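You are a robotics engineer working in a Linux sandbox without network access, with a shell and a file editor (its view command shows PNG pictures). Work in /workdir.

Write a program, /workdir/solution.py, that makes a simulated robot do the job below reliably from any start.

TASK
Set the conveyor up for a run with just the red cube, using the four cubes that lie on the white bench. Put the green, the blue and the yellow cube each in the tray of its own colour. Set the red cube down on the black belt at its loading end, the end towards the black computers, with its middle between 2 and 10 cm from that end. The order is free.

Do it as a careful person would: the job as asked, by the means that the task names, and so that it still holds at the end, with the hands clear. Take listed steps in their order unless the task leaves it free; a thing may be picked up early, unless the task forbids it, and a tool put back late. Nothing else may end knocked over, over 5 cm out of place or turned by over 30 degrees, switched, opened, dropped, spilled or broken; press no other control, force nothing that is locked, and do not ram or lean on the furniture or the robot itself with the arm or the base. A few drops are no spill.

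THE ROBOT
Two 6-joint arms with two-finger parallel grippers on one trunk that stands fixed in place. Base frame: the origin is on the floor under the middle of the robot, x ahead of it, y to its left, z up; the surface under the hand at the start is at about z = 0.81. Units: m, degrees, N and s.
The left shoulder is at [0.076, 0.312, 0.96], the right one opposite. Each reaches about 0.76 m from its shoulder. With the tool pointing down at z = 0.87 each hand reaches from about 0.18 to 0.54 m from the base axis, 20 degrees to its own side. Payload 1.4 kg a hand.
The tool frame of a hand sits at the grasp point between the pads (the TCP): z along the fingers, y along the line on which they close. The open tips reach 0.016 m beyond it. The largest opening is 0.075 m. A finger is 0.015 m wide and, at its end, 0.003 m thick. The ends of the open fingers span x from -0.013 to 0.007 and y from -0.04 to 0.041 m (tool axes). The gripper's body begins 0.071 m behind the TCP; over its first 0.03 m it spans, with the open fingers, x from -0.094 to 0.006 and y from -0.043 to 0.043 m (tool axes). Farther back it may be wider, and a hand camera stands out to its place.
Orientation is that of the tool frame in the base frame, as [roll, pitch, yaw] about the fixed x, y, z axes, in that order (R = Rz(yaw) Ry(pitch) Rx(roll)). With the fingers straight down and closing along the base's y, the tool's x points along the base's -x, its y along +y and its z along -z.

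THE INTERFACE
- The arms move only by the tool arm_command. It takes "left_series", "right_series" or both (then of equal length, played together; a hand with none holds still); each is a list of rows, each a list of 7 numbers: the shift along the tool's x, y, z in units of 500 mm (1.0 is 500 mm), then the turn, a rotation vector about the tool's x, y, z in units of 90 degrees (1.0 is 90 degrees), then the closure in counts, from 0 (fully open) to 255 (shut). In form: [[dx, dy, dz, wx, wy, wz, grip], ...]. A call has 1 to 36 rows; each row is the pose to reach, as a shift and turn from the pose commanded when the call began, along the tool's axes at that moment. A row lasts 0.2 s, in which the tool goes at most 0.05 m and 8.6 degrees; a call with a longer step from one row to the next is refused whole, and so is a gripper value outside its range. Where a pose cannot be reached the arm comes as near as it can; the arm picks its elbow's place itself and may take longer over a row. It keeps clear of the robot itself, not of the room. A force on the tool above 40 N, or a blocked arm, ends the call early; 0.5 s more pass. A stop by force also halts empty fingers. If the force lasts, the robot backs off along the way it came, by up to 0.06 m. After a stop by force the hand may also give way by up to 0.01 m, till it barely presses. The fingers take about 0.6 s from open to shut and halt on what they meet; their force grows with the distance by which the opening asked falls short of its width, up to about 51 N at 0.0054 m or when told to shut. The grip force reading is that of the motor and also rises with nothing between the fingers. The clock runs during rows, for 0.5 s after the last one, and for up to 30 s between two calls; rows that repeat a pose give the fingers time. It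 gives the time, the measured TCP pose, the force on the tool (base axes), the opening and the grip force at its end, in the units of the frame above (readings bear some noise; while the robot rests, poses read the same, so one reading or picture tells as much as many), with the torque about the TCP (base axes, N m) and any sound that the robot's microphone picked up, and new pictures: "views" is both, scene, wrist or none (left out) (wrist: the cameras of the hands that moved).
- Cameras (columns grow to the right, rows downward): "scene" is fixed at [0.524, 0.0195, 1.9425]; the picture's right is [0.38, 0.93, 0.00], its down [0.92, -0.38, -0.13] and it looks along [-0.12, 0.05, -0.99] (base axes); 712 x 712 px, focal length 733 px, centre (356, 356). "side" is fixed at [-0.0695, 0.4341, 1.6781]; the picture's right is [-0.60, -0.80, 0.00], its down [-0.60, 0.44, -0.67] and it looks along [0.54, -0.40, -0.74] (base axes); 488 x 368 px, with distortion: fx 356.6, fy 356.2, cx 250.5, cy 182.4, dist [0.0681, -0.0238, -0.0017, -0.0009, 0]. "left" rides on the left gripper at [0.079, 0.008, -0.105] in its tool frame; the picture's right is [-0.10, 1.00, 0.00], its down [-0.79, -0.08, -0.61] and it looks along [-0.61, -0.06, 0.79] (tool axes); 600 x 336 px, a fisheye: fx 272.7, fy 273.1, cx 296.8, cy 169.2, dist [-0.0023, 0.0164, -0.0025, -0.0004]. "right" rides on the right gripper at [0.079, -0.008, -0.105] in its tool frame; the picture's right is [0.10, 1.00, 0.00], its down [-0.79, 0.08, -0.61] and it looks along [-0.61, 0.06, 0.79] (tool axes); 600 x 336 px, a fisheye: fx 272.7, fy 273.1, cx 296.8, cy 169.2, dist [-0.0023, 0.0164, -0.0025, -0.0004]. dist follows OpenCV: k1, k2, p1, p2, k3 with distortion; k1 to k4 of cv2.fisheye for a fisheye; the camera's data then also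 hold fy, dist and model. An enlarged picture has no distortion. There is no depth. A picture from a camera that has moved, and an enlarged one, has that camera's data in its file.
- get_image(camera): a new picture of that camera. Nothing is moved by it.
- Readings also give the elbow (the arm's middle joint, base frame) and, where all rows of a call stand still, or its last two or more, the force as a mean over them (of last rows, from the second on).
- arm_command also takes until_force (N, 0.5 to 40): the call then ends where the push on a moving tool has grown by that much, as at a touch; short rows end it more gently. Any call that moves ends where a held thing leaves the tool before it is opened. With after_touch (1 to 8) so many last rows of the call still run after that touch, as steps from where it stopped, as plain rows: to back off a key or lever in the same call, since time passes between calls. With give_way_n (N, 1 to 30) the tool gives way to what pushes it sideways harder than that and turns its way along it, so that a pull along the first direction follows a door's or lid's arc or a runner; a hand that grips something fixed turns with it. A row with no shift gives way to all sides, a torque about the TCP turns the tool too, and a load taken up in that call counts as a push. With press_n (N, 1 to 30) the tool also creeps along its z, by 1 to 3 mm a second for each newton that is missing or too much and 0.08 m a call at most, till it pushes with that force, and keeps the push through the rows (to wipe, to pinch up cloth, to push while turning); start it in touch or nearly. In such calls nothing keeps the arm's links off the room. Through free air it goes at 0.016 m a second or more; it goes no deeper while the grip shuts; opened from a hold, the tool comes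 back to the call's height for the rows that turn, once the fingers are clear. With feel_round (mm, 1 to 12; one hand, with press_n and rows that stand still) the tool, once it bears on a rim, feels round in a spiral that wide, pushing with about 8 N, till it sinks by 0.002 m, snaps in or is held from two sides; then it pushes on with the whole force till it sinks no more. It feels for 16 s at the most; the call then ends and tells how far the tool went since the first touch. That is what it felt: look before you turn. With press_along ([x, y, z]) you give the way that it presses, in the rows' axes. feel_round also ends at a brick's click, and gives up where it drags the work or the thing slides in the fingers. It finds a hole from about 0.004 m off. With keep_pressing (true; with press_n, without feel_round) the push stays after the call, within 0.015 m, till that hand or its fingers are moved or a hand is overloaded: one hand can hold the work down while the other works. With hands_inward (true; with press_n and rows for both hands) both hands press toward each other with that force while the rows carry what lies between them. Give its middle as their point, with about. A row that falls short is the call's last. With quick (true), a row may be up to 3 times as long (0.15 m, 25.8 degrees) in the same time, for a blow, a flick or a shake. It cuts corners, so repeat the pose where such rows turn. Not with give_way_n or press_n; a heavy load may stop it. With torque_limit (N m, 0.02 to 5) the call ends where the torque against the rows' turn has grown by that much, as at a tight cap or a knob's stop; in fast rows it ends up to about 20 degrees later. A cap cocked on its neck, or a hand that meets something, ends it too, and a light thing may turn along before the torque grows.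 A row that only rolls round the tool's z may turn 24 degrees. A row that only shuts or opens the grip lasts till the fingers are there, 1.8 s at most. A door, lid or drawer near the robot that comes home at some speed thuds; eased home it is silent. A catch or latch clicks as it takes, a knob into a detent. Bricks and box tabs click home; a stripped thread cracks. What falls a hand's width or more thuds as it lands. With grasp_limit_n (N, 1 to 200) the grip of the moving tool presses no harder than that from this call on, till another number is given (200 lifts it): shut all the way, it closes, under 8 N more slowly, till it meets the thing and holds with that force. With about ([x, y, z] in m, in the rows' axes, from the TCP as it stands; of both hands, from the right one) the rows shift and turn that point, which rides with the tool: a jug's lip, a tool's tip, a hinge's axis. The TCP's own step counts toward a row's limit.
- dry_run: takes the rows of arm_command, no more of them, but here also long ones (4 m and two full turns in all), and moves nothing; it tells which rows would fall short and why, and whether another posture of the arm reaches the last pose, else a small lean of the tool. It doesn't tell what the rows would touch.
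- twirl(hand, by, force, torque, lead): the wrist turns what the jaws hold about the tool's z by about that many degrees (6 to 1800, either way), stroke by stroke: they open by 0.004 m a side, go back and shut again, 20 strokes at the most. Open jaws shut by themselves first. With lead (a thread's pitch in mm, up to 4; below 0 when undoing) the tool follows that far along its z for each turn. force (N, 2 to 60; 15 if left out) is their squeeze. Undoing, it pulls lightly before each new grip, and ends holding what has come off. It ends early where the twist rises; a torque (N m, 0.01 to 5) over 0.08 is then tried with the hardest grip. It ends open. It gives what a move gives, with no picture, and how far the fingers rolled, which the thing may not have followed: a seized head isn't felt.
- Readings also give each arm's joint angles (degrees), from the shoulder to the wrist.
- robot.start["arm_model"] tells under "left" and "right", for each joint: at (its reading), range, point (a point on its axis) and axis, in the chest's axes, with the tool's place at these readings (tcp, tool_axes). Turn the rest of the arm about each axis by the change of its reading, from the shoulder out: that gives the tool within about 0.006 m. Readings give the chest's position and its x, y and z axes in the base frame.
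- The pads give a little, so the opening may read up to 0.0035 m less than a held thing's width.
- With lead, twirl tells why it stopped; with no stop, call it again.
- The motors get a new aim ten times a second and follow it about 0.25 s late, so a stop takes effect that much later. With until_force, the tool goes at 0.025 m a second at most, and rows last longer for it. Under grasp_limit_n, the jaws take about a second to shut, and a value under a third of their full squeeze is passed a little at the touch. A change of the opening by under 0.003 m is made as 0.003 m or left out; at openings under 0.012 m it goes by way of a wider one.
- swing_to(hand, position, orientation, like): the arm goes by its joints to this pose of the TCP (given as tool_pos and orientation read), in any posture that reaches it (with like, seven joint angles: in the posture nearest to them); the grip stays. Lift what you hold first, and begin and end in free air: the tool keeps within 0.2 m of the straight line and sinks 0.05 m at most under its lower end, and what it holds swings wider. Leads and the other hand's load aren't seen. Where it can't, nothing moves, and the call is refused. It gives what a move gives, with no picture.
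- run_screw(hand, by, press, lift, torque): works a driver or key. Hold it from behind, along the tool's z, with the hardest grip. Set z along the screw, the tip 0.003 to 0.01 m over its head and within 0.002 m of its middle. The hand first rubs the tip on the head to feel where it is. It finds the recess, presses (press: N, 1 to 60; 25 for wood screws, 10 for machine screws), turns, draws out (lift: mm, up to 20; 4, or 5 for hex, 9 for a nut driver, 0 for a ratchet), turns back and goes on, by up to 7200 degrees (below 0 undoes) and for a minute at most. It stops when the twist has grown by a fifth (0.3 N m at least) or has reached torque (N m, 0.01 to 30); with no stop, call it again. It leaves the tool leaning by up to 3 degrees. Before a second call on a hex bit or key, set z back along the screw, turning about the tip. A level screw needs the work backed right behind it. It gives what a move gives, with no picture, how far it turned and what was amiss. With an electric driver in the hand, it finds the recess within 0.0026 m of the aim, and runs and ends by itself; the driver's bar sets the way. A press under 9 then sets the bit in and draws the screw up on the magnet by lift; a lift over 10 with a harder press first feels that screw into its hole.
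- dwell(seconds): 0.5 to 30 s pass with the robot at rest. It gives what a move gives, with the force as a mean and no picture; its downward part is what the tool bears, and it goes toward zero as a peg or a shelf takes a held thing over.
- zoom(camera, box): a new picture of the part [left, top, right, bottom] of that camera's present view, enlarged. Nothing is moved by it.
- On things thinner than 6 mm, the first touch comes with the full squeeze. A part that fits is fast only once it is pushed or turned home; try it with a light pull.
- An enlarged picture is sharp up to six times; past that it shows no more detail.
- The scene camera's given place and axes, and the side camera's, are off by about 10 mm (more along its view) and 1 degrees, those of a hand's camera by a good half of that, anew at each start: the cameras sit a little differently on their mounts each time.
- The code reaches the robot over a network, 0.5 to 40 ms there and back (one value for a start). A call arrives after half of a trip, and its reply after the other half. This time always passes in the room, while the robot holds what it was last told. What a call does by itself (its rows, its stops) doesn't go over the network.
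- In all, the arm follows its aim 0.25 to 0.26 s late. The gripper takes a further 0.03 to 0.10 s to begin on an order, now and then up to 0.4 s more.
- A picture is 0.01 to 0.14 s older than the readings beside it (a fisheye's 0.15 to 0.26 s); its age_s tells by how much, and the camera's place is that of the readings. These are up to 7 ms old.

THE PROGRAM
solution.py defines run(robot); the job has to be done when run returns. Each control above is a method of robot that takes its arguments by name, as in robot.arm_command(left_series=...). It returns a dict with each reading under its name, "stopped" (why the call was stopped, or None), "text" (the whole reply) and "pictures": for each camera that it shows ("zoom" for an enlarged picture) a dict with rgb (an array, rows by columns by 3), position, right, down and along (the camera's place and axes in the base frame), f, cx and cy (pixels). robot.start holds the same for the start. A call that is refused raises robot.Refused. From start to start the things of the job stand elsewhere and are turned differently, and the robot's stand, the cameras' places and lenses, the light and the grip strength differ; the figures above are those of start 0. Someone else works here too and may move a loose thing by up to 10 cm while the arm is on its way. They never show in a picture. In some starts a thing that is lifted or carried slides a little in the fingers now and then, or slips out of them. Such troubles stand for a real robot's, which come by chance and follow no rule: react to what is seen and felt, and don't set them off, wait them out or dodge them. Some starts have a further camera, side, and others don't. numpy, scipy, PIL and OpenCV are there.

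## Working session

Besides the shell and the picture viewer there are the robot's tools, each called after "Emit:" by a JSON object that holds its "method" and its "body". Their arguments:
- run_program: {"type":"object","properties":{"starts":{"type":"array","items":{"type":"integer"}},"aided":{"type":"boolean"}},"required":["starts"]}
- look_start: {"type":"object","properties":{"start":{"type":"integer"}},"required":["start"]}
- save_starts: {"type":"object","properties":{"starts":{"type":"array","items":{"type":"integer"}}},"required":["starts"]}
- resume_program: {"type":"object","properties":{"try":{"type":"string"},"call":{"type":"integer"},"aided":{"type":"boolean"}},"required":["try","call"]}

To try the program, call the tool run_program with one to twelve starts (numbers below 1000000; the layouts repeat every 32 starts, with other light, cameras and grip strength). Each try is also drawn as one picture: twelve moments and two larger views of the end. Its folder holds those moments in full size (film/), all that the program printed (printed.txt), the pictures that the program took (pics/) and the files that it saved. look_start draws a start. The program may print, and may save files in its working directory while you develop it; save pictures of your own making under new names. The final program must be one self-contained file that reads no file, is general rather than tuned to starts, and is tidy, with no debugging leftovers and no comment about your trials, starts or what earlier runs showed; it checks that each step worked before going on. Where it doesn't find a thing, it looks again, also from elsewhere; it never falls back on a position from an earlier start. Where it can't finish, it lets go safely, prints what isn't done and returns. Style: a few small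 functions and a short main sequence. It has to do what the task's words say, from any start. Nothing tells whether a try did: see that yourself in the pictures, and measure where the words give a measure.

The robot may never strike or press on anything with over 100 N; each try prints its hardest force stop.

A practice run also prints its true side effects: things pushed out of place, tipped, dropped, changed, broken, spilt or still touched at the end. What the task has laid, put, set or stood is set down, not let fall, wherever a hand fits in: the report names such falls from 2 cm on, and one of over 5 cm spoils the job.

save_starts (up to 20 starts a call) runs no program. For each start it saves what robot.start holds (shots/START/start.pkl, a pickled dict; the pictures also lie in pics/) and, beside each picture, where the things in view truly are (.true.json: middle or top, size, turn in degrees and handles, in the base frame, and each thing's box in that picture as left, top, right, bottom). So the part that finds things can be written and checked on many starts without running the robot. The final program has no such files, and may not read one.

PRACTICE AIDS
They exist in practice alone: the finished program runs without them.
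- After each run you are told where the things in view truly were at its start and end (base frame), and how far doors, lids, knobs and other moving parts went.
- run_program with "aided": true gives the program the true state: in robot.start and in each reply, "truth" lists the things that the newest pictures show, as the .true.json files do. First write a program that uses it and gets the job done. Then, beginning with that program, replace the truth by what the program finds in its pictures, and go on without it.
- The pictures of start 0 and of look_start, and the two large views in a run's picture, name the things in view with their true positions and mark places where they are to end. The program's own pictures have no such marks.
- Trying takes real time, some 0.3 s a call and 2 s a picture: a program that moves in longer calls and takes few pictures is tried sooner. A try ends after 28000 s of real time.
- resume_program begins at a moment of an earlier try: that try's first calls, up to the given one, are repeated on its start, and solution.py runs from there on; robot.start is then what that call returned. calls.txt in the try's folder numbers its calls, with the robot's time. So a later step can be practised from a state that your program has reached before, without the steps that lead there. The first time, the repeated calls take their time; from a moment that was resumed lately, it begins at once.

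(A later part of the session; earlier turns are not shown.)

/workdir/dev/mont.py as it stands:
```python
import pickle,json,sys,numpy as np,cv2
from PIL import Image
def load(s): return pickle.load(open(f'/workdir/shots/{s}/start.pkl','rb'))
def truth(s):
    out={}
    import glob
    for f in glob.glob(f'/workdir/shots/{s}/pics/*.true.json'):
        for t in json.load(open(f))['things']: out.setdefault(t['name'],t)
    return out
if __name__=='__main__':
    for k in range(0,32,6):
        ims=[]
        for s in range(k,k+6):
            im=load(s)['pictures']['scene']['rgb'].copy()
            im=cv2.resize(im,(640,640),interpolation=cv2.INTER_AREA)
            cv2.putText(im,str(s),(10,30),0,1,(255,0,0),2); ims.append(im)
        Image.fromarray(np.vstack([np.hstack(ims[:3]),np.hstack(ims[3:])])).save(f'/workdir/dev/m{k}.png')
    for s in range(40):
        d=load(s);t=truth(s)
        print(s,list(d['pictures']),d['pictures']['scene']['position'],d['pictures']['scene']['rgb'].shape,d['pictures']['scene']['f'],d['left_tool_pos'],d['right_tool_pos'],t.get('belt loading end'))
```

Emit:
{"method": "run_program", "body": {"starts": [3,7], "aided": true}}

```text
start 3: the program ran to its end; ended at 58 s after 48 calls; force stops 0; side effects: none; picture: runs/004_start3/film.png
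truly, at the start (base frame, m): yellow cube middle [0.595, 0.253, 0.912], turned 106.0 degrees; yellow tray middle [0.493, 0.253, 0.916], turned 23.0 degrees; blue cube middle [0.593, 0.047, 0.912], turned 58.0 degrees; blue tray middle [0.45, 0.078, 0.916], turned 9.0 degrees; green cube middle [0.597, -0.019, 0.912], turned -157.0 degrees; green tray middle [0.592, -0.162, 0.916], turned -74.0 degrees; red cube middle [0.515, -0.05, 0.912], turned -14.0 degrees; belt loading end top [0.754, 0.003, 0.955], turned -92.0 degrees; stabiliser button middle [0.789, -0.353, 0.879], slid to -0.0 (shut 0.0, open 0.002); corner jig middle [0.814, -0.155, 0.901], turned -90.0 degrees; near computer button middle [0.758, -0.492, 1.048], slid to -0.0 (shut 0.0, open 0.002)
truly, at the end (base frame, m): yellow cube middle [0.595, 0.253, 0.912], turned 106.0 degrees; yellow tray middle [0.493, 0.253, 0.916], turned 23.0 degrees; blue cube middle [0.593, 0.047, 0.912], turned 58.0 degrees; blue tray middle [0.45, 0.078, 0.916], turned 9.0 degrees; green cube middle [0.597, -0.019, 0.912], turned -157.0 degrees; green tray middle [0.592, -0.162, 0.916], turned -74.0 degrees; red cube middle [0.515, -0.05, 0.912], turned -14.0 degrees; belt loading end top [0.754, 0.003, 0.955], turned -92.0 degrees
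truly, parts that move: stabiliser button slides from 0 (shut) to 2 (open) mm: -0 at the start, -0 to -0 on the way, -0 at the end; near computer button slides from 0 (shut) to 2 (open) mm: -0 at the start, -0 to -0 on the way, -0 at the end
md [0.5716 0.0571 0.9905] err mm [ 0.7 -0.2 -0.2] rot [-0.1 -0.3 -0. ] F [7.6, -3.0, 1.5] w 0.05 0.1 None t 23.3
left cmd [0.724 0.023 1.015] err mm [-5.5 -0.9 17.7] rot [-0.6 -1.1 -0.1] F [3.5, -1.5, 2.0] w 0.05 0.1 None t 25.2
left cmd [0.724 0.023 1.015] err mm [ 0.4 -1.1 -3.1] rot [-0.1  0.2  0.1] F [-15.2, 6.4, -2.5] w 0.05 0.0 None t 26.3
left cmd [0.724 0.023 1.015] err mm [ 0.6 -0.3 -2.6] rot [-0.   0.3  0.1] F [-7.5, 2.3, -1.8] w 0.05 0.0 None t 27.2
left cmd [0.42 0.28 1.  ] err mm [ 7.9  1.9 -2.7] rot [ 0.4 -0.2 -0.2] F [4.7, -0.3, 1.4] w 0.05 0.0 None t 30.8
left cmd [0.2  0.55 1.03] err mm [-3.9  1.5  2.3] rot [0.2 0.1 0.2] F [-0.5, -4.0, -3.7] w 0.05 0.0 None t 33.9
right cmd [ 0.42 -0.28  1.  ] err mm [ 0.3 -3.4  1.2] rot [ 0.1  0.1 -0.2] F [-4.7, -1.4, -3.1] w 0.075 0.0 None t 37.0
right cmd [ 0.42 -0.28  1.  ] err mm [1.3 0.2 1.4] rot [-0.1 -0.1  0.4] F [-1.9, -0.3, -0.5] w 0.075 0.0 None t 37.9
right cmd [ 0.4967 -0.06    0.9936] err mm [-1.2 -1.5 -0.5] rot [-0.2 -0.  -0.2] F [-3.6, -2.9, -1.6] w 0.05 0.0 None t 40.3
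right cmd [ 0.4967 -0.06    0.9936] err mm [0.2 0.4 0.5] rot [-0.1 -0.2 -0.1] F [-4.3, -3.9, -1.6] w 0.05 0.2 None t 41.2
right cmd [ 0.4943 -0.0614  0.9905] err mm [ 4.   2.7 -4.5] rot [-0.   0.3  0.1] F [3.7, 3.1, 1.8] w 0.05 0.0 None t 42.4
right cmd [ 0.4943 -0.0614  0.9905] err mm [0.  1.3 0.1] rot [ 0.1 -0.2  0. ] F [6.0, 2.5, 1.4] w 0.05 0.2 None t 43.3
right cmd [ 0.5785 -0.0287  0.9936] err mm [-4.2  2.7 10.9] rot [ 0.6 -1.1  0.5] F [-1.9, -0.5, 0.6] w 0.05 0.0 None t 44.7
right cmd [ 0.5785 -0.0287  0.9936] err mm [ 0.5 -1.4 -3.7] rot [-0.2  0.4 -0.1] F [0.9, 1.7, 1.1] w 0.05 0.0 None t 45.6
right cmd [ 0.5761 -0.03    0.9905] err mm [ 1.7 -0.3 -8.3] rot [-0.4  0.8 -0. ] F [6.1, 4.4, 1.9] w 0.05 0.1 None t 46.8
right cmd [ 0.5761 -0.03    0.9905] err mm [-0.4 -0.6 -1.4] rot [-0.1  0.1 -0.1] F [4.7, 3.0, 1.5] w 0.05 0.0 None t 47.7
right cmd [ 0.724 -0.017  1.015] err mm [-2.2 -0.7 17.7] rot [ 0.3 -0.7  0.2] F [6.0, 2.5, 3.2] w 0.05 0.0 None t 49.7
right cmd [ 0.724 -0.017  1.015] err mm [0.5 0.7 0.9] rot [ 0.3 -0.7  0. ] F [-2.6, -1.0, -0.2] w 0.05 0.1 None t 50.6
right cmd [ 0.724 -0.017  1.015] err mm [ 0.4 -0.1 -1.3] rot [ 0.1 -0.1 -0.1] F [-3.6, -2.0, -0.1] w 0.05 0.1 None t 51.5
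right cmd [ 0.42 -0.28  1.  ] err mm [ 3.7  0.2 -5.1] rot [ 0.   0.9 -0.2] F [-0.5, 1.4, -0.7] w 0.05 0.1 None t 55.1
right cmd [ 0.2  -0.55  1.03] err mm [-3.2 -1.6  2.5] rot [-0.8 -0.2 -0.1] F [-0.2, 3.7, -2.8] w 0.05 0.0 None t 58.3

start 7: the program ran to its end; ended at 58 s after 48 calls; force stops 0; side effects: none; picture: runs/004_start7/film.png
truly, at the start (base frame, m): yellow cube middle [0.572, 0.256, 0.912], turned -136.0 degrees; yellow tray middle [0.454, 0.33, 0.916], turned 20.0 degrees; blue cube middle [0.581, 0.071, 0.912], turned 150.0 degrees; blue tray middle [0.489, 0.123, 0.916], turned 160.0 degrees; green cube middle [0.569, -0.001, 0.912], turned -10.0 degrees; green tray middle [0.476, -0.178, 0.916], turned -9.0 degrees; red cube middle [0.502, -0.02, 0.912], turned -73.0 degrees; belt loading end top [0.754, 0.003, 0.955], turned -92.0 degrees; stabiliser button middle [0.789, -0.353, 0.879], slid to -0.0 (shut 0.0, open 0.002); corner jig middle [0.814, -0.155, 0.901], turned -90.0 degrees; near computer button middle [0.758, -0.492, 1.048], slid to -0.0 (shut 0.0, open 0.002)
truly, at the end (base frame, m): yellow cube middle [0.572, 0.256, 0.912], turned -136.0 degrees; yellow tray middle [0.454, 0.33, 0.916], turned 20.0 degrees; blue cube middle [0.581, 0.071, 0.912], turned 150.0 degrees; blue tray middle [0.489, 0.123, 0.916], turned 160.0 degrees; green cube middle [0.569, -0.001, 0.912], turned -10.0 degrees; green tray middle [0.476, -0.178, 0.916], turned -9.0 degrees; red cube middle [0.502, -0.02, 0.912], turned -73.0 degrees; belt loading end top [0.754, 0.003, 0.955], turned -92.0 degrees
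truly, parts that move: stabiliser button slides from 0 (shut) to 2 (open) mm: -0 at the start, -0 to -0 on the way, -0 at the end; near computer button slides from 0 (shut) to 2 (open) mm: -0 at the start, -0 to -0 on the way, -0 at the end
t [-0.2 -0.2 -0.3] F [-3.5, 1.6, -2.0] w 0.0501 0.2 None t 23.1
left cmd [0.724 0.023 1.015] err mm [-2.7 -0.5 17.4] rot [-0.6 -1.7  0.2] F [-10.2, 5.0, -2.3] w 0.0501 0.1 None t 25.0
left cmd [0.724 0.023 1.015] err mm [-0.3 -0.9 -1.2] rot [-0.   0.1 -0.3] F [-7.9, 2.1, -0.9] w 0.0501 0.1 None t 26.0
left cmd [0.724 0.023 1.015] err mm [-0.1  0.2 -0.8] rot [ 0.1  0.3 -0. ] F [-10.1, 3.7, -1.9] w 0.0501 0.2 None t 26.9
left cmd [0.42 0.28 1.  ] err mm [ 2.5 -1.5 -3.7] rot [0.1 0.7 0. ] F [-1.2, 0.6, -1.1] w 0.0501 0.1 None t 30.5
left cmd [0.2  0.55 1.03] err mm [-0.3  1.1  1.7] rot [ 0.7 -0.3  0.1] F [-1.3, -3.2, -2.4] w 0.0501 0.1 None t 33.6
right cmd [ 0.42 -0.28  1.  ] err mm [-1.6 -5.3  2.3] rot [ 0.2  0.1 -0.4] F [-4.9, -1.2, -2.9] w 0.075 0.1 None t 36.7
right cmd [ 0.42 -0.28  1.  ] err mm [-0.1  0.1  1.5] rot [ 0.1 -0.1  0.3] F [-1.3, -0.2, 0.7] w 0.075 0.0 None t 37.7
right cmd [ 0.4844 -0.0312  0.9936] err mm [ 1.  -0.7 -1.7] rot [-0.5  0.  -0.4] F [-2.9, -3.5, -2.0] w 0.0501 0.1 None t 40.2
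right cmd [ 0.4844 -0.0312  0.9936] err mm [ 1.4  0.4 -0.7] rot [-0.  -0.2 -0.2] F [-0.4, -0.8, 0.7] w 0.0501 0.0 None t 41.2
right cmd [ 0.482  -0.0327  0.9905] err mm [ 2.6  2.2 -4.7] rot [-0.3  0.5  0.2] F [3.2, 2.6, 1.7] w 0.0501 0.1 None t 42.4
right cmd [ 0.482  -0.0327  0.9905] err mm [-1.2  0.4 -0.1] rot [ 0.2 -0.2  0.2] F [1.9, 1.3, 0.0] w 0.0501 0.1 None t 43.3
right cmd [ 0.551  -0.0116  0.9936] err mm [-1.5 -0.1  8.2] rot [ 0.6 -1.   0.4] F [-6.6, -4.1, -2.9] w 0.0501 0.0 None t 44.7
right cmd [ 0.551  -0.0116  0.9936] err mm [0.6 0.5 2.6] rot [ 0.2 -0.3  0.3] F [-1.6, -0.4, 0.0] w 0.0501 0.1 None t 45.6
right cmd [ 0.5486 -0.013   0.9905] err mm [  1.1   0.6 -10.7] rot [-0.8  1.4 -0.2] F [5.3, 3.0, 1.1] w 0.0501 0.0 None t 46.8
right cmd [ 0.5486 -0.013   0.9905] err mm [-1.1 -0.9 -2.8] rot [-0.1  0.4 -0.3] F [2.8, 2.5, 0.4] w 0.0501 0.1 None t 47.7
right cmd [ 0.724 -0.017  1.015] err mm [-2.1 -0.4 15.1] rot [ 0.4 -0.9 -0.2] F [-14.2, -5.7, -3.4] w 0.0501 0.0 None t 49.7
right cmd [ 0.724 -0.017  1.015] err mm [-0.4  1.   6.5] rot [ 0.4 -0.8  0.2] F [-2.9, -1.1, 0.3] w 0.0501 0.1 None t 50.6
right cmd [ 0.724 -0.017  1.015] err mm [ 0.2  0.9 -4.1] rot [0.  0.1 0.2] F [-2.1, -0.5, 1.1] w 0.0501 0.0 None t 51.6
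right cmd [ 0.42 -0.28  1.  ] err mm [ 4.1  1.7 -4.1] rot [ 0.   0.3 -0.4] F [3.7, 0.2, 1.5] w 0.0501 0.1 None t 55.2
right cmd [ 0.2  -0.55  1.03] err mm [-1.5 -3.8  4.7] rot [-0.6  0.3  0.2] F [-0.1, 4.1, -4.1] w 0.0501 0.0 None t 58.4
```

```bash
cd /workdir/dev && cat > view.py <<'E'
import sys,pickle,numpy as np,cv2
from PIL import Image
def sheet(ims,cols,out='/workdir/dev/v.png',w=450):
    ims=[cv2.resize(i,(w,int(i.shape[0]*w/i.shape[1])),interpolation=cv2.INTER_AREA) for i in ims]
    h=max(i.shape[0] for i in ims);rows=-(-len(ims)//cols)
    S=np.zeros((rows*h,cols*w,3),np.uint8)
    for k,i in enumerate(ims):S[k//cols*h:k//cols*h+i.shape[0],k%cols*w:k%cols*w+w]=i
    Image.fromarray(S).save(out)
E
python3 -c "
from view import *
L=pickle.load(open('../runs/004_start3/log.pkl','rb'))
ims=[]
for n,r in L:
    for c,p in r['pictures'].items():
        if n=='zoom' or n=='scene':
            ims.append(p['rgb'])
            if len(ims) in(2,3):print(c,{k:(v if k!='rgb' else v.shape) for k,v in p.items()},r.keys())
        elif c=='left' and len(ims) in (1,2):print(c,{k:(v if k!='rgb' else v.shape) for k,v in p.items()})
sheet(ims[:12],4,w=420)
"
```

```text
left {'position': array([0.311 , 0.2881, 1.0711]), 'right': array([0.0968, 0.9948, 0.0314]), 'down': array([ 0.525 , -0.0778,  0.8475]), 'along': array([ 0.8456, -0.0656, -0.5297]), 'f': 272.7, 'cx': 296.8, 'cy': 169.2, 'fy': 273.1, 'dist': array([-0.0023,  0.0164, -0.0025, -0.0004]), 'model': 'fisheye', 'age_s': 0.156, 'rgb': (336, 600, 3)}
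zoom {'position': array([0.311 , 0.2881, 1.0711]), 'right': array([0.0968, 0.9948, 0.0314]), 'down': array([ 0.525 , -0.0778,  0.8475]), 'along': array([ 0.8456, -0.0656, -0.5297]), 'f': 558.4, 'cx': 290.5, 'cy': 454.2, 'age_s': 0.152, 'rgb': (600, 600, 3)} dict_keys(['stopped', 'text', '2.05 times; it has an f, cx and cy of its own', 'truth', 'pictures'])
left {'position': array([0.4458, 0.2739, 1.0124]), 'right': array([0.1612, 0.9844, 0.0712]), 'down': array([ 0.1359, -0.0936,  0.9863]), 'along': array([ 0.9776, -0.1493, -0.1489]), 'f': 272.7, 'cx': 296.8, 'cy': 169.2, 'fy': 273.1, 'dist': array([-0.0023,  0.0164, -0.0025, -0.0004]), 'model': 'fisheye', 'age_s': 0.181, 'rgb': (336, 600, 3)}
zoom {'position': array([0.4458, 0.2739, 1.0125]), 'right': array([0.1612, 0.9844, 0.0712]), 'down': array([ 0.1359, -0.0936,  0.9863]), 'along': array([ 0.9776, -0.1492, -0.1489]), 'f': 686.6, 'cx': 289.2, 'cy': 511.7, 'age_s': 0.178, 'rgb': (600, 600, 3)} dict_keys(['stopped', 'text', '2.52 times; it has an f, cx and cy of its own', 'truth', 'pictures'])
```

View /workdir/dev/v.png

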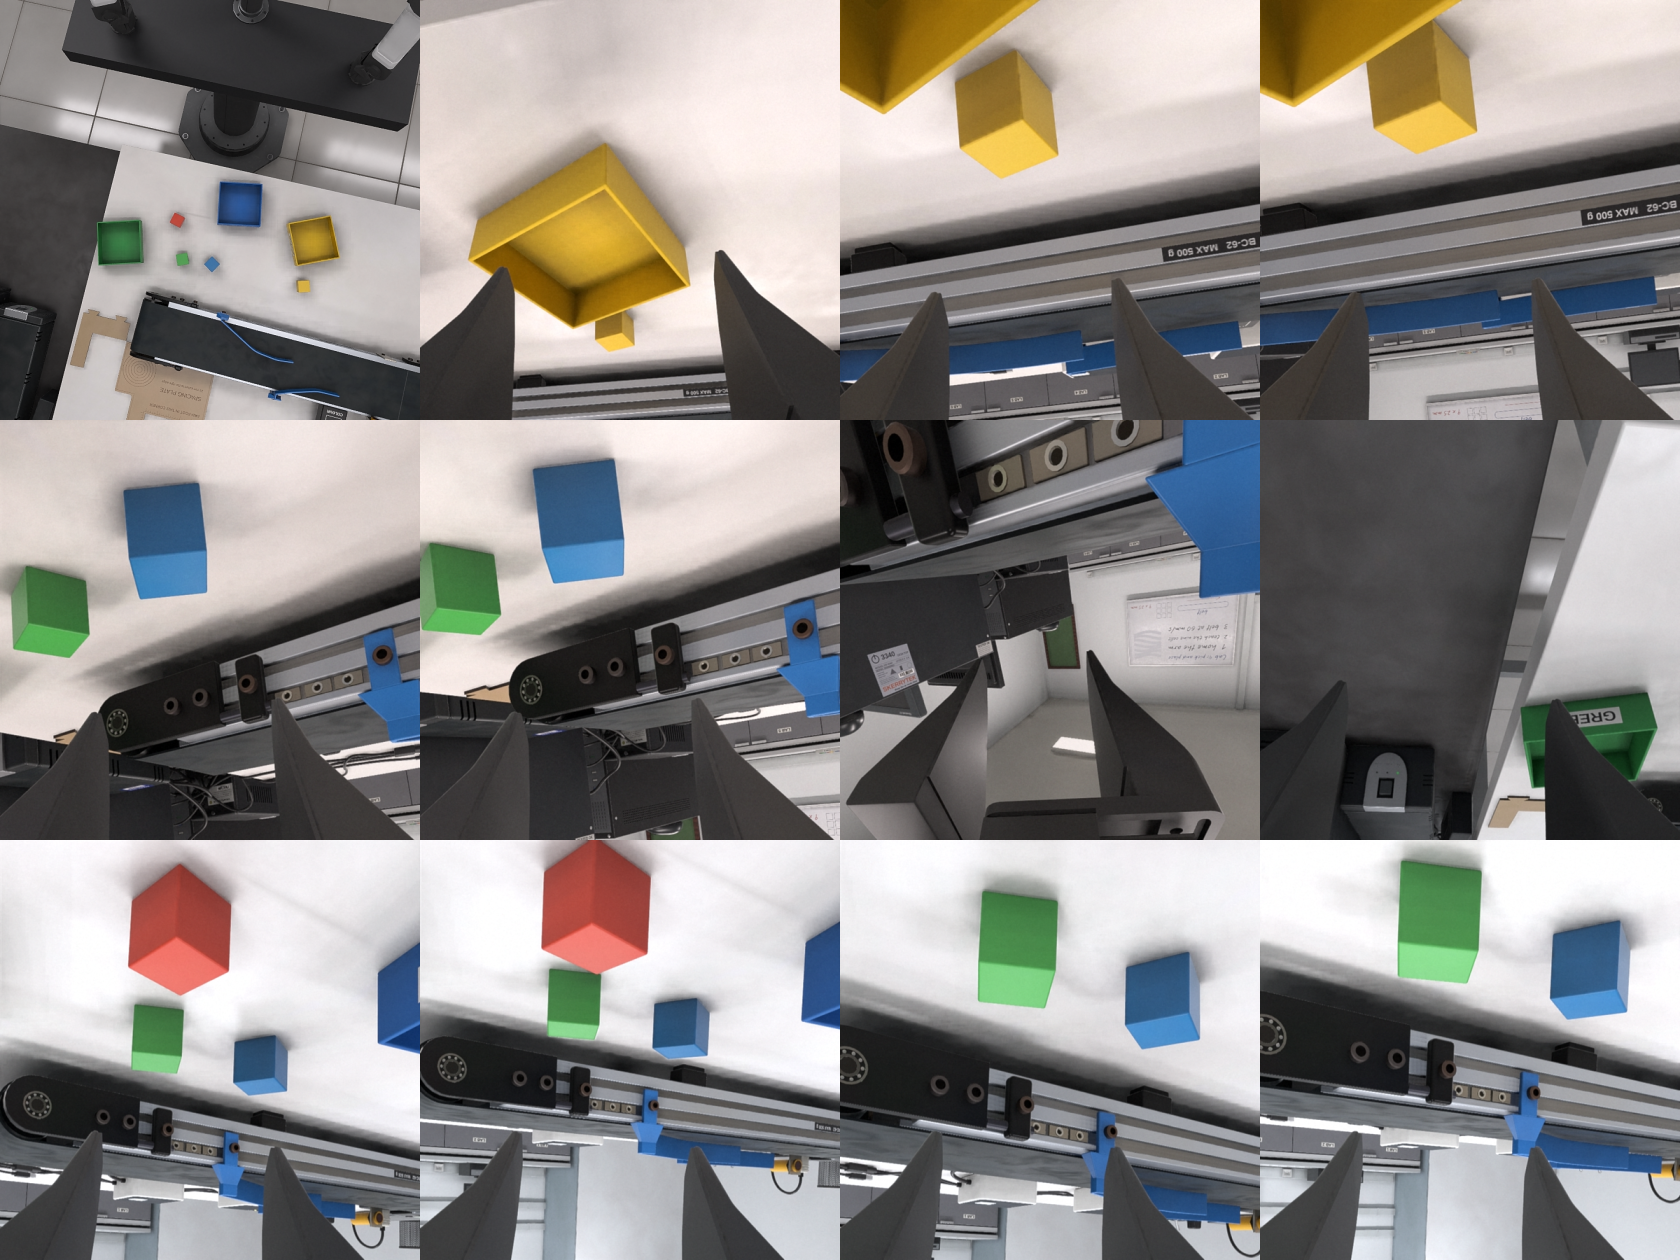

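```bash
cd /workdir/dev && cat > vis.py <<'E'
import itertools
import cv2
import numpy as np
from scipy.ndimage import map_coordinates
from scipy.optimize import least_squares
from scipy.spatial.transform import Rotation

BENCH = 0.900
BELT = 0.955
CUBE = np.array([0.025, 0.025, 0.025])
TRAY = np.array([0.095, 0.095, 0.032])
HUES = {"red": (2, 20), "yellow": (50, 13), "green": (125, 35), "blue": (212, 22)}


def project(pic, points):
    d = points - pic["position"]
    depth = np.maximum(d @ pic["along"], 1e-3)
    return np.stack([pic["cx"] + pic["f"] * (d @ pic["right"]) / depth,
                     pic["cy"] + pic["f"] * (d @ pic["down"]) / depth], -1) - 0.5


def sample(image, pixels, outside=0.0):
    return map_coordinates(image, [pixels[..., 1], pixels[..., 0]], order=1, cval=outside)


def balanced(pic):
    rgb = cv2.GaussianBlur(pic["rgb"].astype(np.float32), (0, 0), 0.7)
    grey = rgb.min(2)
    return rgb / np.median(rgb[grey >= np.percentile(grey, 85)], axis=0).clip(1)


def colour_mask(pic, colour):
    hue, sat, val = cv2.split(cv2.cvtColor(balanced(pic), cv2.COLOR_RGB2HSV))
    middle, spread = HUES[colour]
    mask = (abs((hue - middle + 180) % 360 - 180) < spread) & (sat > 0.27) & (sat * val > 0.07)
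    return cv2.morphologyEx(mask.astype(np.uint8), cv2.MORPH_OPEN, np.ones((3, 3)))


def edge_distance(mask):
    inside, outside = (cv2.distanceTransform(m, cv2.DIST_L2, 5) for m in (mask, 1 - mask))
    return cv2.GaussianBlur(np.where(mask, 0.5 - inside, outside - 0.5).astype(np.float32), (0, 0), 0.8)


def box_edges():
    points, faces = [], []
    for (a, b, c), i, j in itertools.product(itertools.permutations(np.eye(3)), (-1, 1), (-1, 1)):
        if a.argmax() < b.argmax():
            for t in np.linspace(-0.8, 0.8, 5):
                points.append((i * a + j * b + t * c) / 2)
                faces.append([i * a, j * b])
    return np.array(points), np.array(faces)


EDGE_POINTS, EDGE_FACES = box_edges()


def outline(pic, size, centres, axes):
    eye = (pic["position"] - centres) @ axes
    facing = np.einsum("nk,efk->nef", eye, EDGE_FACES) > abs(EDGE_FACES) @ size / 2
    return project(pic, centres[:, None] + (EDGE_POINTS * size) @ axes.T), facing[..., 0] != facing[..., 1]


def turned(yaw, tilt=(0, 0)):
    return (Rotation.from_rotvec([*tilt, 0], degrees=True) * Rotation.from_euler("z", yaw, degrees=True)).as_matrix()


def fit_box(pic, mask, size, centres, free=False):
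    centres = centres[sample(mask, project(pic, centres)) > 0]
    if not len(centres):
        return None
    field = edge_distance(mask)
    scale = np.linalg.norm(centres.mean(0) - pic["position"]) / pic["f"]

    def gaps(at, axes):
        pixels, on = outline(pic, size, at, axes)
        return sample(field, pixels, 1e3) * scale, on

    seeds = []
    for yaw in range(0, 90, 10):
        gap, on = gaps(centres, turned(yaw))
        cost = (np.minimum(abs(gap), 0.005) * on).sum(1) / on.sum(1)
        seeds.append((cost.min(), yaw, centres[cost.argmin()]))
    fits = []
    for _, yaw, centre in sorted(seeds, key=lambda s: s[0])[:3]:
        def pose(v):
            return centre + v[:3] / 1000, turned(yaw + v[3], v[4:])

        def residuals(v):
            at, axes = pose(v)
            gap, on = gaps(at[None], axes)
            soft = np.clip(gap[0] * on[0] * 1000, -20, 20) / tolerance
            prior = v[[2, 4, 5]] / ([20, 8, 8] if free else [0.1, 0.1, 0.1])
            return np.r_[soft / np.sqrt(1 + soft ** 2), prior]

        v = np.zeros(6)
        for tolerance in (3.0, max(0.5, 1000 * scale)):
            v = least_squares(residuals, v + 1e-3, diff_step=None, max_nfev=25, jac=lambda v: np.array([(residuals(v + d) - residuals(v - d)) / 0.2 for d in 0.1 * np.eye(6)]).T).x
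        at, axes = pose(v)
        gap, on = gaps(at[None], axes)
        fits.append((np.mean(abs(gap[on]) < max(0.0008, 1.3 * scale)), -np.minimum(abs(gap[on]), 0.002).mean(), at, (yaw + v[3]) % 90, v[4:]))
    return max(fits, key=lambda f: f[1])


def grid(low, high, z, step=0.004):
    x, y = np.meshgrid(*(np.arange(a, b, step) for a, b in zip(low, high)))
    return np.column_stack([x.ravel(), y.ravel(), np.full(x.size, z)])
E
cat > t_scene.py <<'E'
from vis import *
from mont import *
import time
np.set_printoptions(precision=1,suppress=True,linewidth=200)
t0=time.time()
for s in range(40):
    c=load(s)['pictures']['scene'];t=truth(s);o=f'{s:2d} ';E=[];X=[]
    for col in HUES:
        m=colour_mask(c,col)
        for kind,size in(('tray',TRAY),('cube',CUBE)):
            if kind=='tray' and col=='red':continue
            g=grid([0.3,-0.35],[0.68,0.5],BENCH+size[2]/2)
            f=fit_box(c,m,size,g)
            tr=t[f'{col} {kind}']
            if f is None:o+=' None';continue
            e=(f[2]-tr['centre'])[:2]*1000;E.append(e);X.append(tr['centre'][:2])
            o+=f" {col[0]}{kind[0]} {f[0]:.2f} {(f[3]-tr['yaw']+45)%90-45:3.0f}"
    E=np.array(E);m=np.median(E,0)
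    print(o,'off',m,'spread',np.linalg.norm(E-m,axis=1).round(0))
print(time.time()-t0)
E
python3 t_scene.py
```

```text
 0  rc 1.00   1 yt 0.77   1 yc 1.00   2 gt 0.63   0 gc 0.73   1 bt 0.87   1 bc 0.70  -3 off [ 5.6 -4.7] spread [2. 2. 4. 1. 1. 1. 2.]
 1  rc 1.00  -1 yt 1.00  -1 yc 1.00   2 gt 0.93  -1 gc 1.00   1 bt 0.80   0 bc 0.77  -3 off [ -8.7 -11.3] spread [1. 4. 2. 2. 0. 2. 2.]
 2  rc 1.00   1 yt 1.00   1 yc 1.00  -0 gt 0.95   0 gc 0.57   1 bt 1.00   1 bc 0.90  -7 off [ 9.6 -7.2] spread [1. 1. 1. 3. 3. 1. 1.]
 3  rc 1.00   1 yt 0.90   0 yc 1.00   1 gt 0.77  -0 gc 0.97  -1 bt 1.00   0 bc 1.00   0 off [-17.   12.7] spread [0. 0. 0. 1. 0. 0. 0.]
 4  rc 1.00  -0 yt 1.00   1 yc 1.00   2 gt 0.73   0 gc 0.97   4 bt 1.00   1 bc 0.83   2 off [ 28.7 -18.6] spread [2. 3. 2. 4. 2. 0. 1.]
 5  rc 1.00  -1 yt 1.00  -0 yc 1.00  -1 gt 0.90   0 gc 0.70  -9 bt 1.00   0 bc 0.70   9 off [-1.3 20.9] spread [1. 3. 0. 1. 1. 2. 0.]
 6  rc 1.00   2 yt 1.00   0 yc 1.00   2 gt 0.87   1 gc 0.73   2 bt 0.93  -0 bc 0.63  -8 off [-21.5  -7.6] spread [1. 2. 1. 0. 3. 0. 3.]
 7  rc 1.00  -0 yt 0.90  -1 yc 1.00   1 gt 0.87  -0 gc 0.73  -3 bt 0.70  -1 bc 0.70   2 off [  1.4 -12.2] spread [2. 4. 2. 2. 1. 1. 1.]
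 8  rc 0.97   2 yt 0.67   0 yc 0.97   3 gt 0.73  -0 gc 0.63 -10 bt 1.00   0 bc 0.87 -12 off [ 13.4 -17.7] spread [1. 1. 1. 3. 1. 0. 1.]
 9  rc 1.00  -1 yt 1.00  -1 yc 1.00  -1 gt 0.90  -1 gc 0.73 -10 bt 1.00  -1 bc 0.97   4 off [ 1.6 -9.8] spread [4. 4. 2. 7. 3. 4. 1.]
10  rc 1.00   0 yt 0.93   1 yc 1.00   2 gt 0.80   1 gc 0.70 -10 bt 1.00  -0 bc 0.83   5 off [-22.3  -1.3] spread [1. 3. 0. 2. 0. 1. 0.]
11  rc 1.00   2 yt 0.67  -0 yc 1.00   1 gt 0.93  -1 gc 1.00  -5 bt 0.67  -1 bc 1.00   2 off [ 6.7 -4.2] spread [ 4. 14.  7.  8.  3.  6.  1.]
12  rc 1.00  -1 yt 1.00  -0 yc 1.00  -0 gt 0.97  -1 gc 0.90   3 bt 0.97  -0 bc 1.00   0 off [ 48.4 -23.7] spread [1. 3. 0. 3. 0. 1. 1.]
13  rc 1.00   0 yt 0.70  -0 yc 1.00  -0 gt 0.83   1 gc 0.70  -2 bt 1.00  -1 bc 1.00  -1 off [-16.4  -2.6] spread [2. 1. 1. 4. 2. 1. 0.]
14  rc 1.00   0 yt 0.70  -0 yc 1.00  -1 gt 0.73  -1 gc 0.77  -5 bt 0.90   1 bc 0.97   1 off [-2.8  9.9] spread [1. 1. 0. 1. 1. 1. 0.]
15  rc 1.00   1 yt 1.00   0 yc 1.00   2 gt 0.97  -1 gc 0.77  10 bt 1.00  -1 bc 0.97  -1 off [ 8.3 11.3] spread [2. 4. 2. 4. 2. 2. 1.]
16  rc 1.00   2 yt 1.00   1 yc 1.00  -3 gt 0.57   2 gc 0.60   8 bt 0.73   0 bc 0.87   3 off [ 6.8 19.2] spread [ 2.  3.  1. 23.  3.  1.  1.]
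17  rc 0.97   3 yt 0.90  -0 yc 1.00   0 gt 0.77   1 gc 0.87  -3 bt 0.77   0 bc 0.77 -12 off [ 9.2 15.2] spread [1. 3. 2. 3. 1. 1. 1.]
18  rc 0.97   1 yt 0.87   0 yc 0.97  -1 gt 0.97   0 gc 0.70  -2 bt 1.00   1 bc 1.00   0 off [14.3 -0.4] spread [1. 3. 2. 2. 1. 1. 1.]
19  rc 1.00   2 yt 0.75   0 yc 1.00  -1 gt 0.90  -1 gc 0.87   5 bt 1.00   1 bc 0.90   4 off [14.4 -8.8] spread [1. 2. 1. 3. 1. 1. 1.]
20  rc 1.00   1 yt 1.00   0 yc 1.00  -0 gt 0.63  -1 gc 0.73   4 bt 1.00   1 bc 1.00  -2 off [10.1 -0.3] spread [1. 2. 1. 2. 1. 1. 1.]
21  rc 0.93  -1 yt 0.77   0 yc 1.00  -2 gt 0.73   0 gc 0.77   3 bt 1.00  -0 bc 0.97   2 off [18.4  0.1] spread [1. 1. 0. 3. 1. 0. 0.]
22  rc 0.93  -4 yt 0.57  -3 yc 0.97  -4 gt 0.50   0 gc 0.57 -20 bt 0.50   0 bc 0.60 -12 off [ 12.2 -16.9] spread [0. 9. 4. 7. 2. 2. 2.]
23  rc 1.00   3 yt 0.73   1 yc 1.00   1 gt 1.00   1 gc 0.90   4 bt 1.00   0 bc 1.00   1 off [27.2 -5.6] spread [2. 7. 4. 4. 2. 2. 0.]
24  rc 1.00  -1 yt 0.77  -1 yc 1.00  -0 gt 0.90  -1 gc 0.80   1 bt 0.83  -1 bc 0.97   0 off [17.6 -6.9] spread [3. 7. 4. 4. 3. 3. 0.]
25  rc 1.00   0 yt 1.00   0 yc 1.00  -0 gt 1.00   1 gc 0.87   7 bt 0.93   0 bc 0.93   4 off [ -7.3 -20. ] spread [2. 4. 3. 4. 1. 1. 1.]
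26  rc 1.00  -1 yt 0.97  -0 yc 0.97  -1 gt 0.57  -0 gc 0.67 -18 bt 0.87   0 bc 0.97  -5 off [ 7.8 -9.1] spread [1. 1. 0. 2. 1. 0. 1.]
27  rc 1.00  -3 yt 1.00  -1 yc 1.00  -1 gt 1.00  -1 gc 0.67 -22 bt 1.00  -1 bc 0.77  -3 off [ 29.  -17.4] spread [  2.   4.   2.   3. 113.   1.   1.]
28  rc 1.00  -0 yt 0.93   0 yc 1.00  -3 gt 1.00  -0 gc 0.80  -4 bt 1.00   0 bc 0.93   2 off [  2.1 -34.7] spread [1. 3. 2. 4. 1. 1. 1.]
29  rc 1.00   2 yt 0.93   0 yc 1.00  -1 gt 0.80   1 gc 0.70  -2 bt 1.00   1 bc 1.00  -1 off [-8.6  0.8] spread [2. 4. 2. 3. 2. 1. 0.]
30  rc 1.00  -2 yt 1.00  -1 yc 1.00  -4 gt 0.70   1 gc 0.63   1 bt 1.00  -1 bc 1.00   0 off [-1.9 -7.8] spread [2. 3. 2. 5. 2. 1. 0.]
31  rc 1.00   0 yt 0.83  -1 yc 1.00  -0 gt 0.97  -0 gc 0.87  -2 bt 1.00  -1 bc 0.97  -0 off [ 9.7 15.3] spread [0. 1. 1. 1. 0. 1. 0.]
32  rc 1.00   0 yt 1.00   1 yc 0.97  -1 gt 0.70  -2 gc 0.53 -16 bt 0.83   1 bc 0.93   3 off [-3.5 25.3] spread [1. 1. 2. 1. 1. 0. 1.]
33  rc 1.00   1 yt 1.00  -0 yc 1.00  -0 gt 0.90  -1 gc 0.63  -3 bt 0.90   0 bc 0.97  -0 off [-2.7  4.5] spread [0. 1. 0. 1. 1. 0. 1.]
34  rc 1.00  -3 yt 0.93   1 yc 0.97   2 gt 0.50   0 gc 0.70   4 bt 0.70  -2 bc 0.97   0 off [20.6 17.3] spread [3. 3. 1. 4. 4. 4. 0.]
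35  rc 1.00  -0 yt 0.77   2 yc 1.00   0 gt 0.97   1 gc 0.73   3 bt 1.00   1 bc 1.00  -0 off [2.1 2.2] spread [1. 4. 4. 4. 1. 2. 1.]
36  rc 1.00  -0 yt 1.00   0 yc 1.00  -0 gt 0.77  -0 gc 0.63   2 bt 0.87  -0 bc 1.00  -2 off [ 4.7 -6.6] spread [1. 2. 0. 2. 1. 1. 0.]
37  rc 1.00  -4 yt 0.87  -1 yc 1.00  -0 gt 0.80  -1 gc 0.90  -3 bt 0.97  -0 bc 0.97  -5 off [-6.4 -7. ] spread [1. 4. 1. 1. 1. 1. 1.]
38  rc 1.00   1 yt 1.00   0 yc 1.00  -2 gt 0.70  -0 gc 0.67  -1 bt 0.97   1 bc 0.87   1 off [ 3.8 -4.5] spread [1. 2. 1. 3. 1. 1. 0.]
39  rc 1.00  -0 yt 0.77  -1 yc 1.00  -1 gt 0.87   1 gc 0.67   3 bt 0.97   1 bc 0.90   3 off [ -3.9 -10.6] spread [2. 4. 3. 4. 3. 1. 1.]
50.05187916755676
```

```bash
cd /workdir/dev && cat > t2.py <<'E'
from vis import *
from mont import *
from view import sheet
ims=[]
for s,col,kind in[(22,'green','cube'),(27,'green','cube'),(32,'green','cube'),(8,'blue','cube'),(22,'blue','tray'),(34,'green','tray'),(16,'green','tray'),(11,'yellow','tray')]:
    c=load(s)['pictures']['scene']
    th=[t for t in json.load(open(f'/workdir/shots/{s}/pics/000_scene.true.json'))['things'] if t['name']==f'{col} {kind}'][0]
    l,t,r,b=th['box'];u,v=(l+r)//2,(t+b)//2;h=25 if kind=='cube' else 65
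    m=colour_mask(c,col)
    a=cv2.resize(c['rgb'][v-h:v+h,u-h:u+h],(400,400),interpolation=cv2.INTER_NEAREST)
    mm=cv2.resize(m[v-h:v+h,u-h:u+h],(400,400),interpolation=cv2.INTER_NEAREST)
    cv2.drawContours(a,cv2.findContours(mm,cv2.RETR_LIST,1)[0],-1,(255,0,255),1);ims.append(a)
sheet(ims,4,w=400)
E
python3 t2.py
```

```text
(no output)
```

View /workdir/dev/v.png

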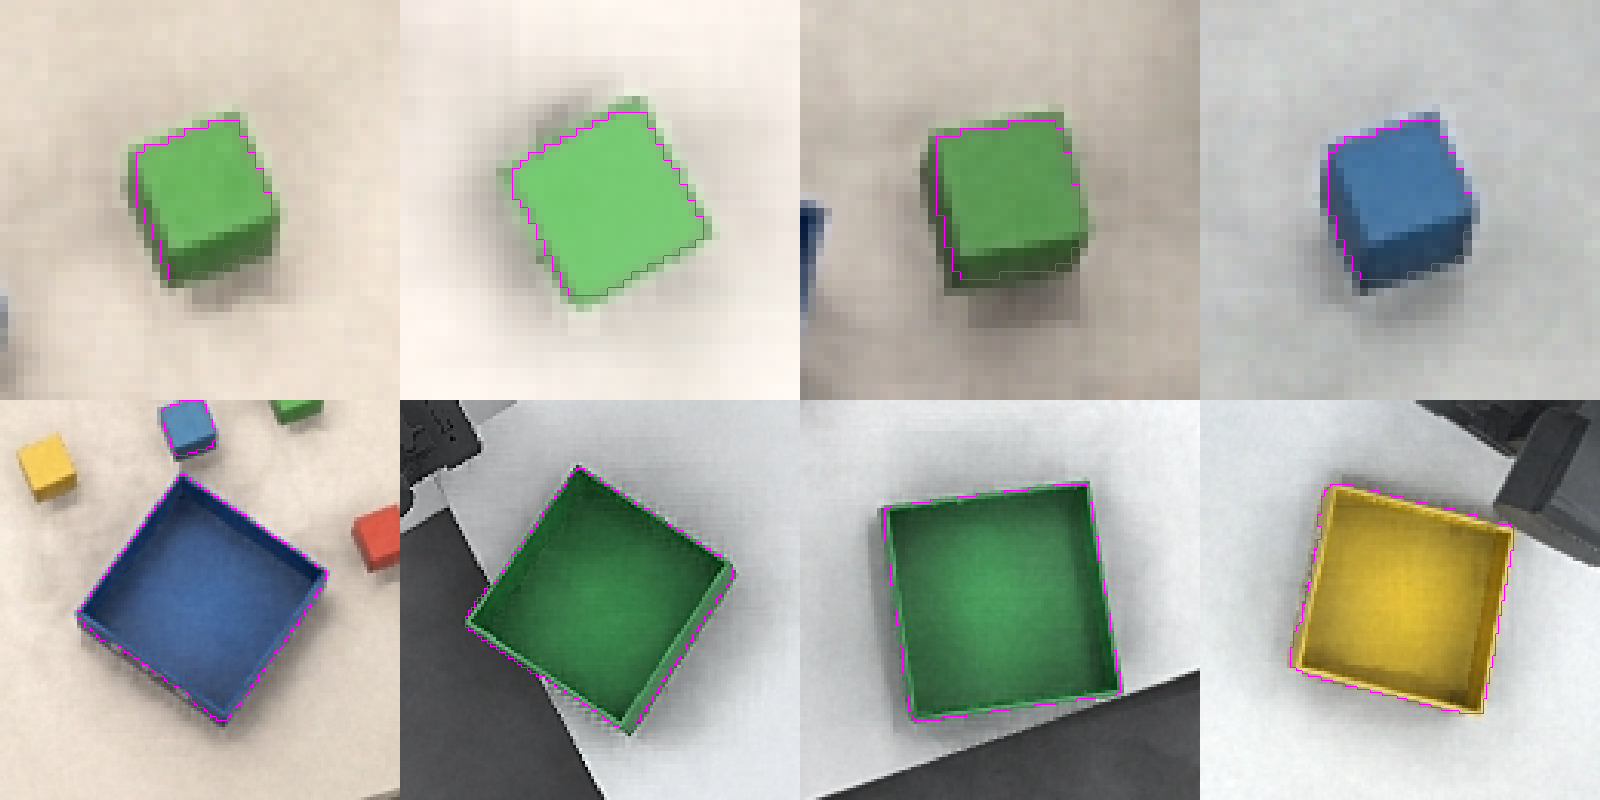

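```bash
cd /workdir/dev && cat > t2.py <<'E'
from vis import *
from mont import *
from view import sheet
ims=[]
for s,col,kind in[(22,'blue','tray'),(34,'green','tray'),(16,'green','tray'),(11,'yellow','tray')]:
    c=load(s)['pictures']['scene']
    th=[t for t in json.load(open(f'/workdir/shots/{s}/pics/000_scene.true.json'))['things'] if t['name']==f'{col} {kind}'][0]
    l,t,r,b=th['box'];u,v=(l+r)//2,(t+b)//2;h=25 if kind=='cube' else 65
    m=colour_mask(c,col)
    f=fit_box(c,m,TRAY,grid([0.3,-0.35],[0.68,0.5],BENCH+0.016));print(f,th,c['position'],c['along'])
    a=cv2.resize(c['rgb'][v-h:v+h,u-h:u+h],(400,400),interpolation=cv2.INTER_NEAREST)
    px,on=outline(c,TRAY,f[2][None],turned(f[3]))
    for p in px[on]: cv2.circle(a,tuple(int(x) for x in (p+.5-[u-h,v-h])*200/h),2,(255,0,255),-1)
    ims.append(a)
sheet(ims,4,w=400)
E
python3 t2.py
```

```text
(np.float64(0.5), np.float64(-0.0010831071931446308), array([0.50424443, 0.03111322, 0.91599975]), np.float64(38.1290538668333), array([-3.23191611e-05, -5.73104517e-05])) {'name': 'blue tray', 'centre': [0.492, 0.046, 0.916], 'size': [0.095, 0.095, 0.032], 'yaw': -142.0, 'tilt': 0, 'foot_top_z': [0.9, 0.932], 'box': [333, 344, 416, 428]} [0.2462 0.1321 1.9178] [ 0.297  -0.0853 -0.9511]
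(np.float64(0.5), np.float64(-0.0011103188330986074), array([ 0.51493424, -0.20146662,  0.91599926]), np.float64(26.400178692948646), array([0.00147711, 0.00059082])) {'name': 'green tray', 'centre': [0.491, -0.221, 0.916], 'size': [0.095, 0.095, 0.032], 'yaw': -64.0, 'tilt': 0, 'foot_top_z': [0.9, 0.932], 'box': [217, 446, 305, 534]} [ 0.7438 -0.1721  1.8815] [-0.3242  0.1978 -0.9251]
(np.float64(0.5666666666666667), np.float64(-0.001150242737024044), array([ 0.58026734, -0.19069877,  0.91599929]), np.float64(81.07048073485103), array([-0.00010623, -0.00014053])) {'name': 'green tray', 'centre': [0.55, -0.209, 0.916], 'size': [0.095, 0.095, 0.032], 'yaw': 79.0, 'tilt': 0, 'foot_top_z': [0.9, 0.932], 'box': [406, 495, 486, 574]} [ 0.4383 -0.1565  1.9249] [ 0.0744  0.2389 -0.9682]
(np.float64(0.6666666666666666), np.float64(-0.0009624859372571969), array([0.49329052, 0.29852013, 0.91600036]), np.float64(16.731044989559724), array([-0.00039693,  0.00095033])) {'name': 'yellow tray', 'centre': [0.483, 0.289, 0.916], 'size': [0.095, 0.095, 0.032], 'yaw': 17.0, 'tilt': 0, 'foot_top_z': [0.9, 0.932], 'box': [451, 464, 525, 540]} [0.5747 0.0955 1.9102] [-0.1788 -0.1058 -0.9782]
```

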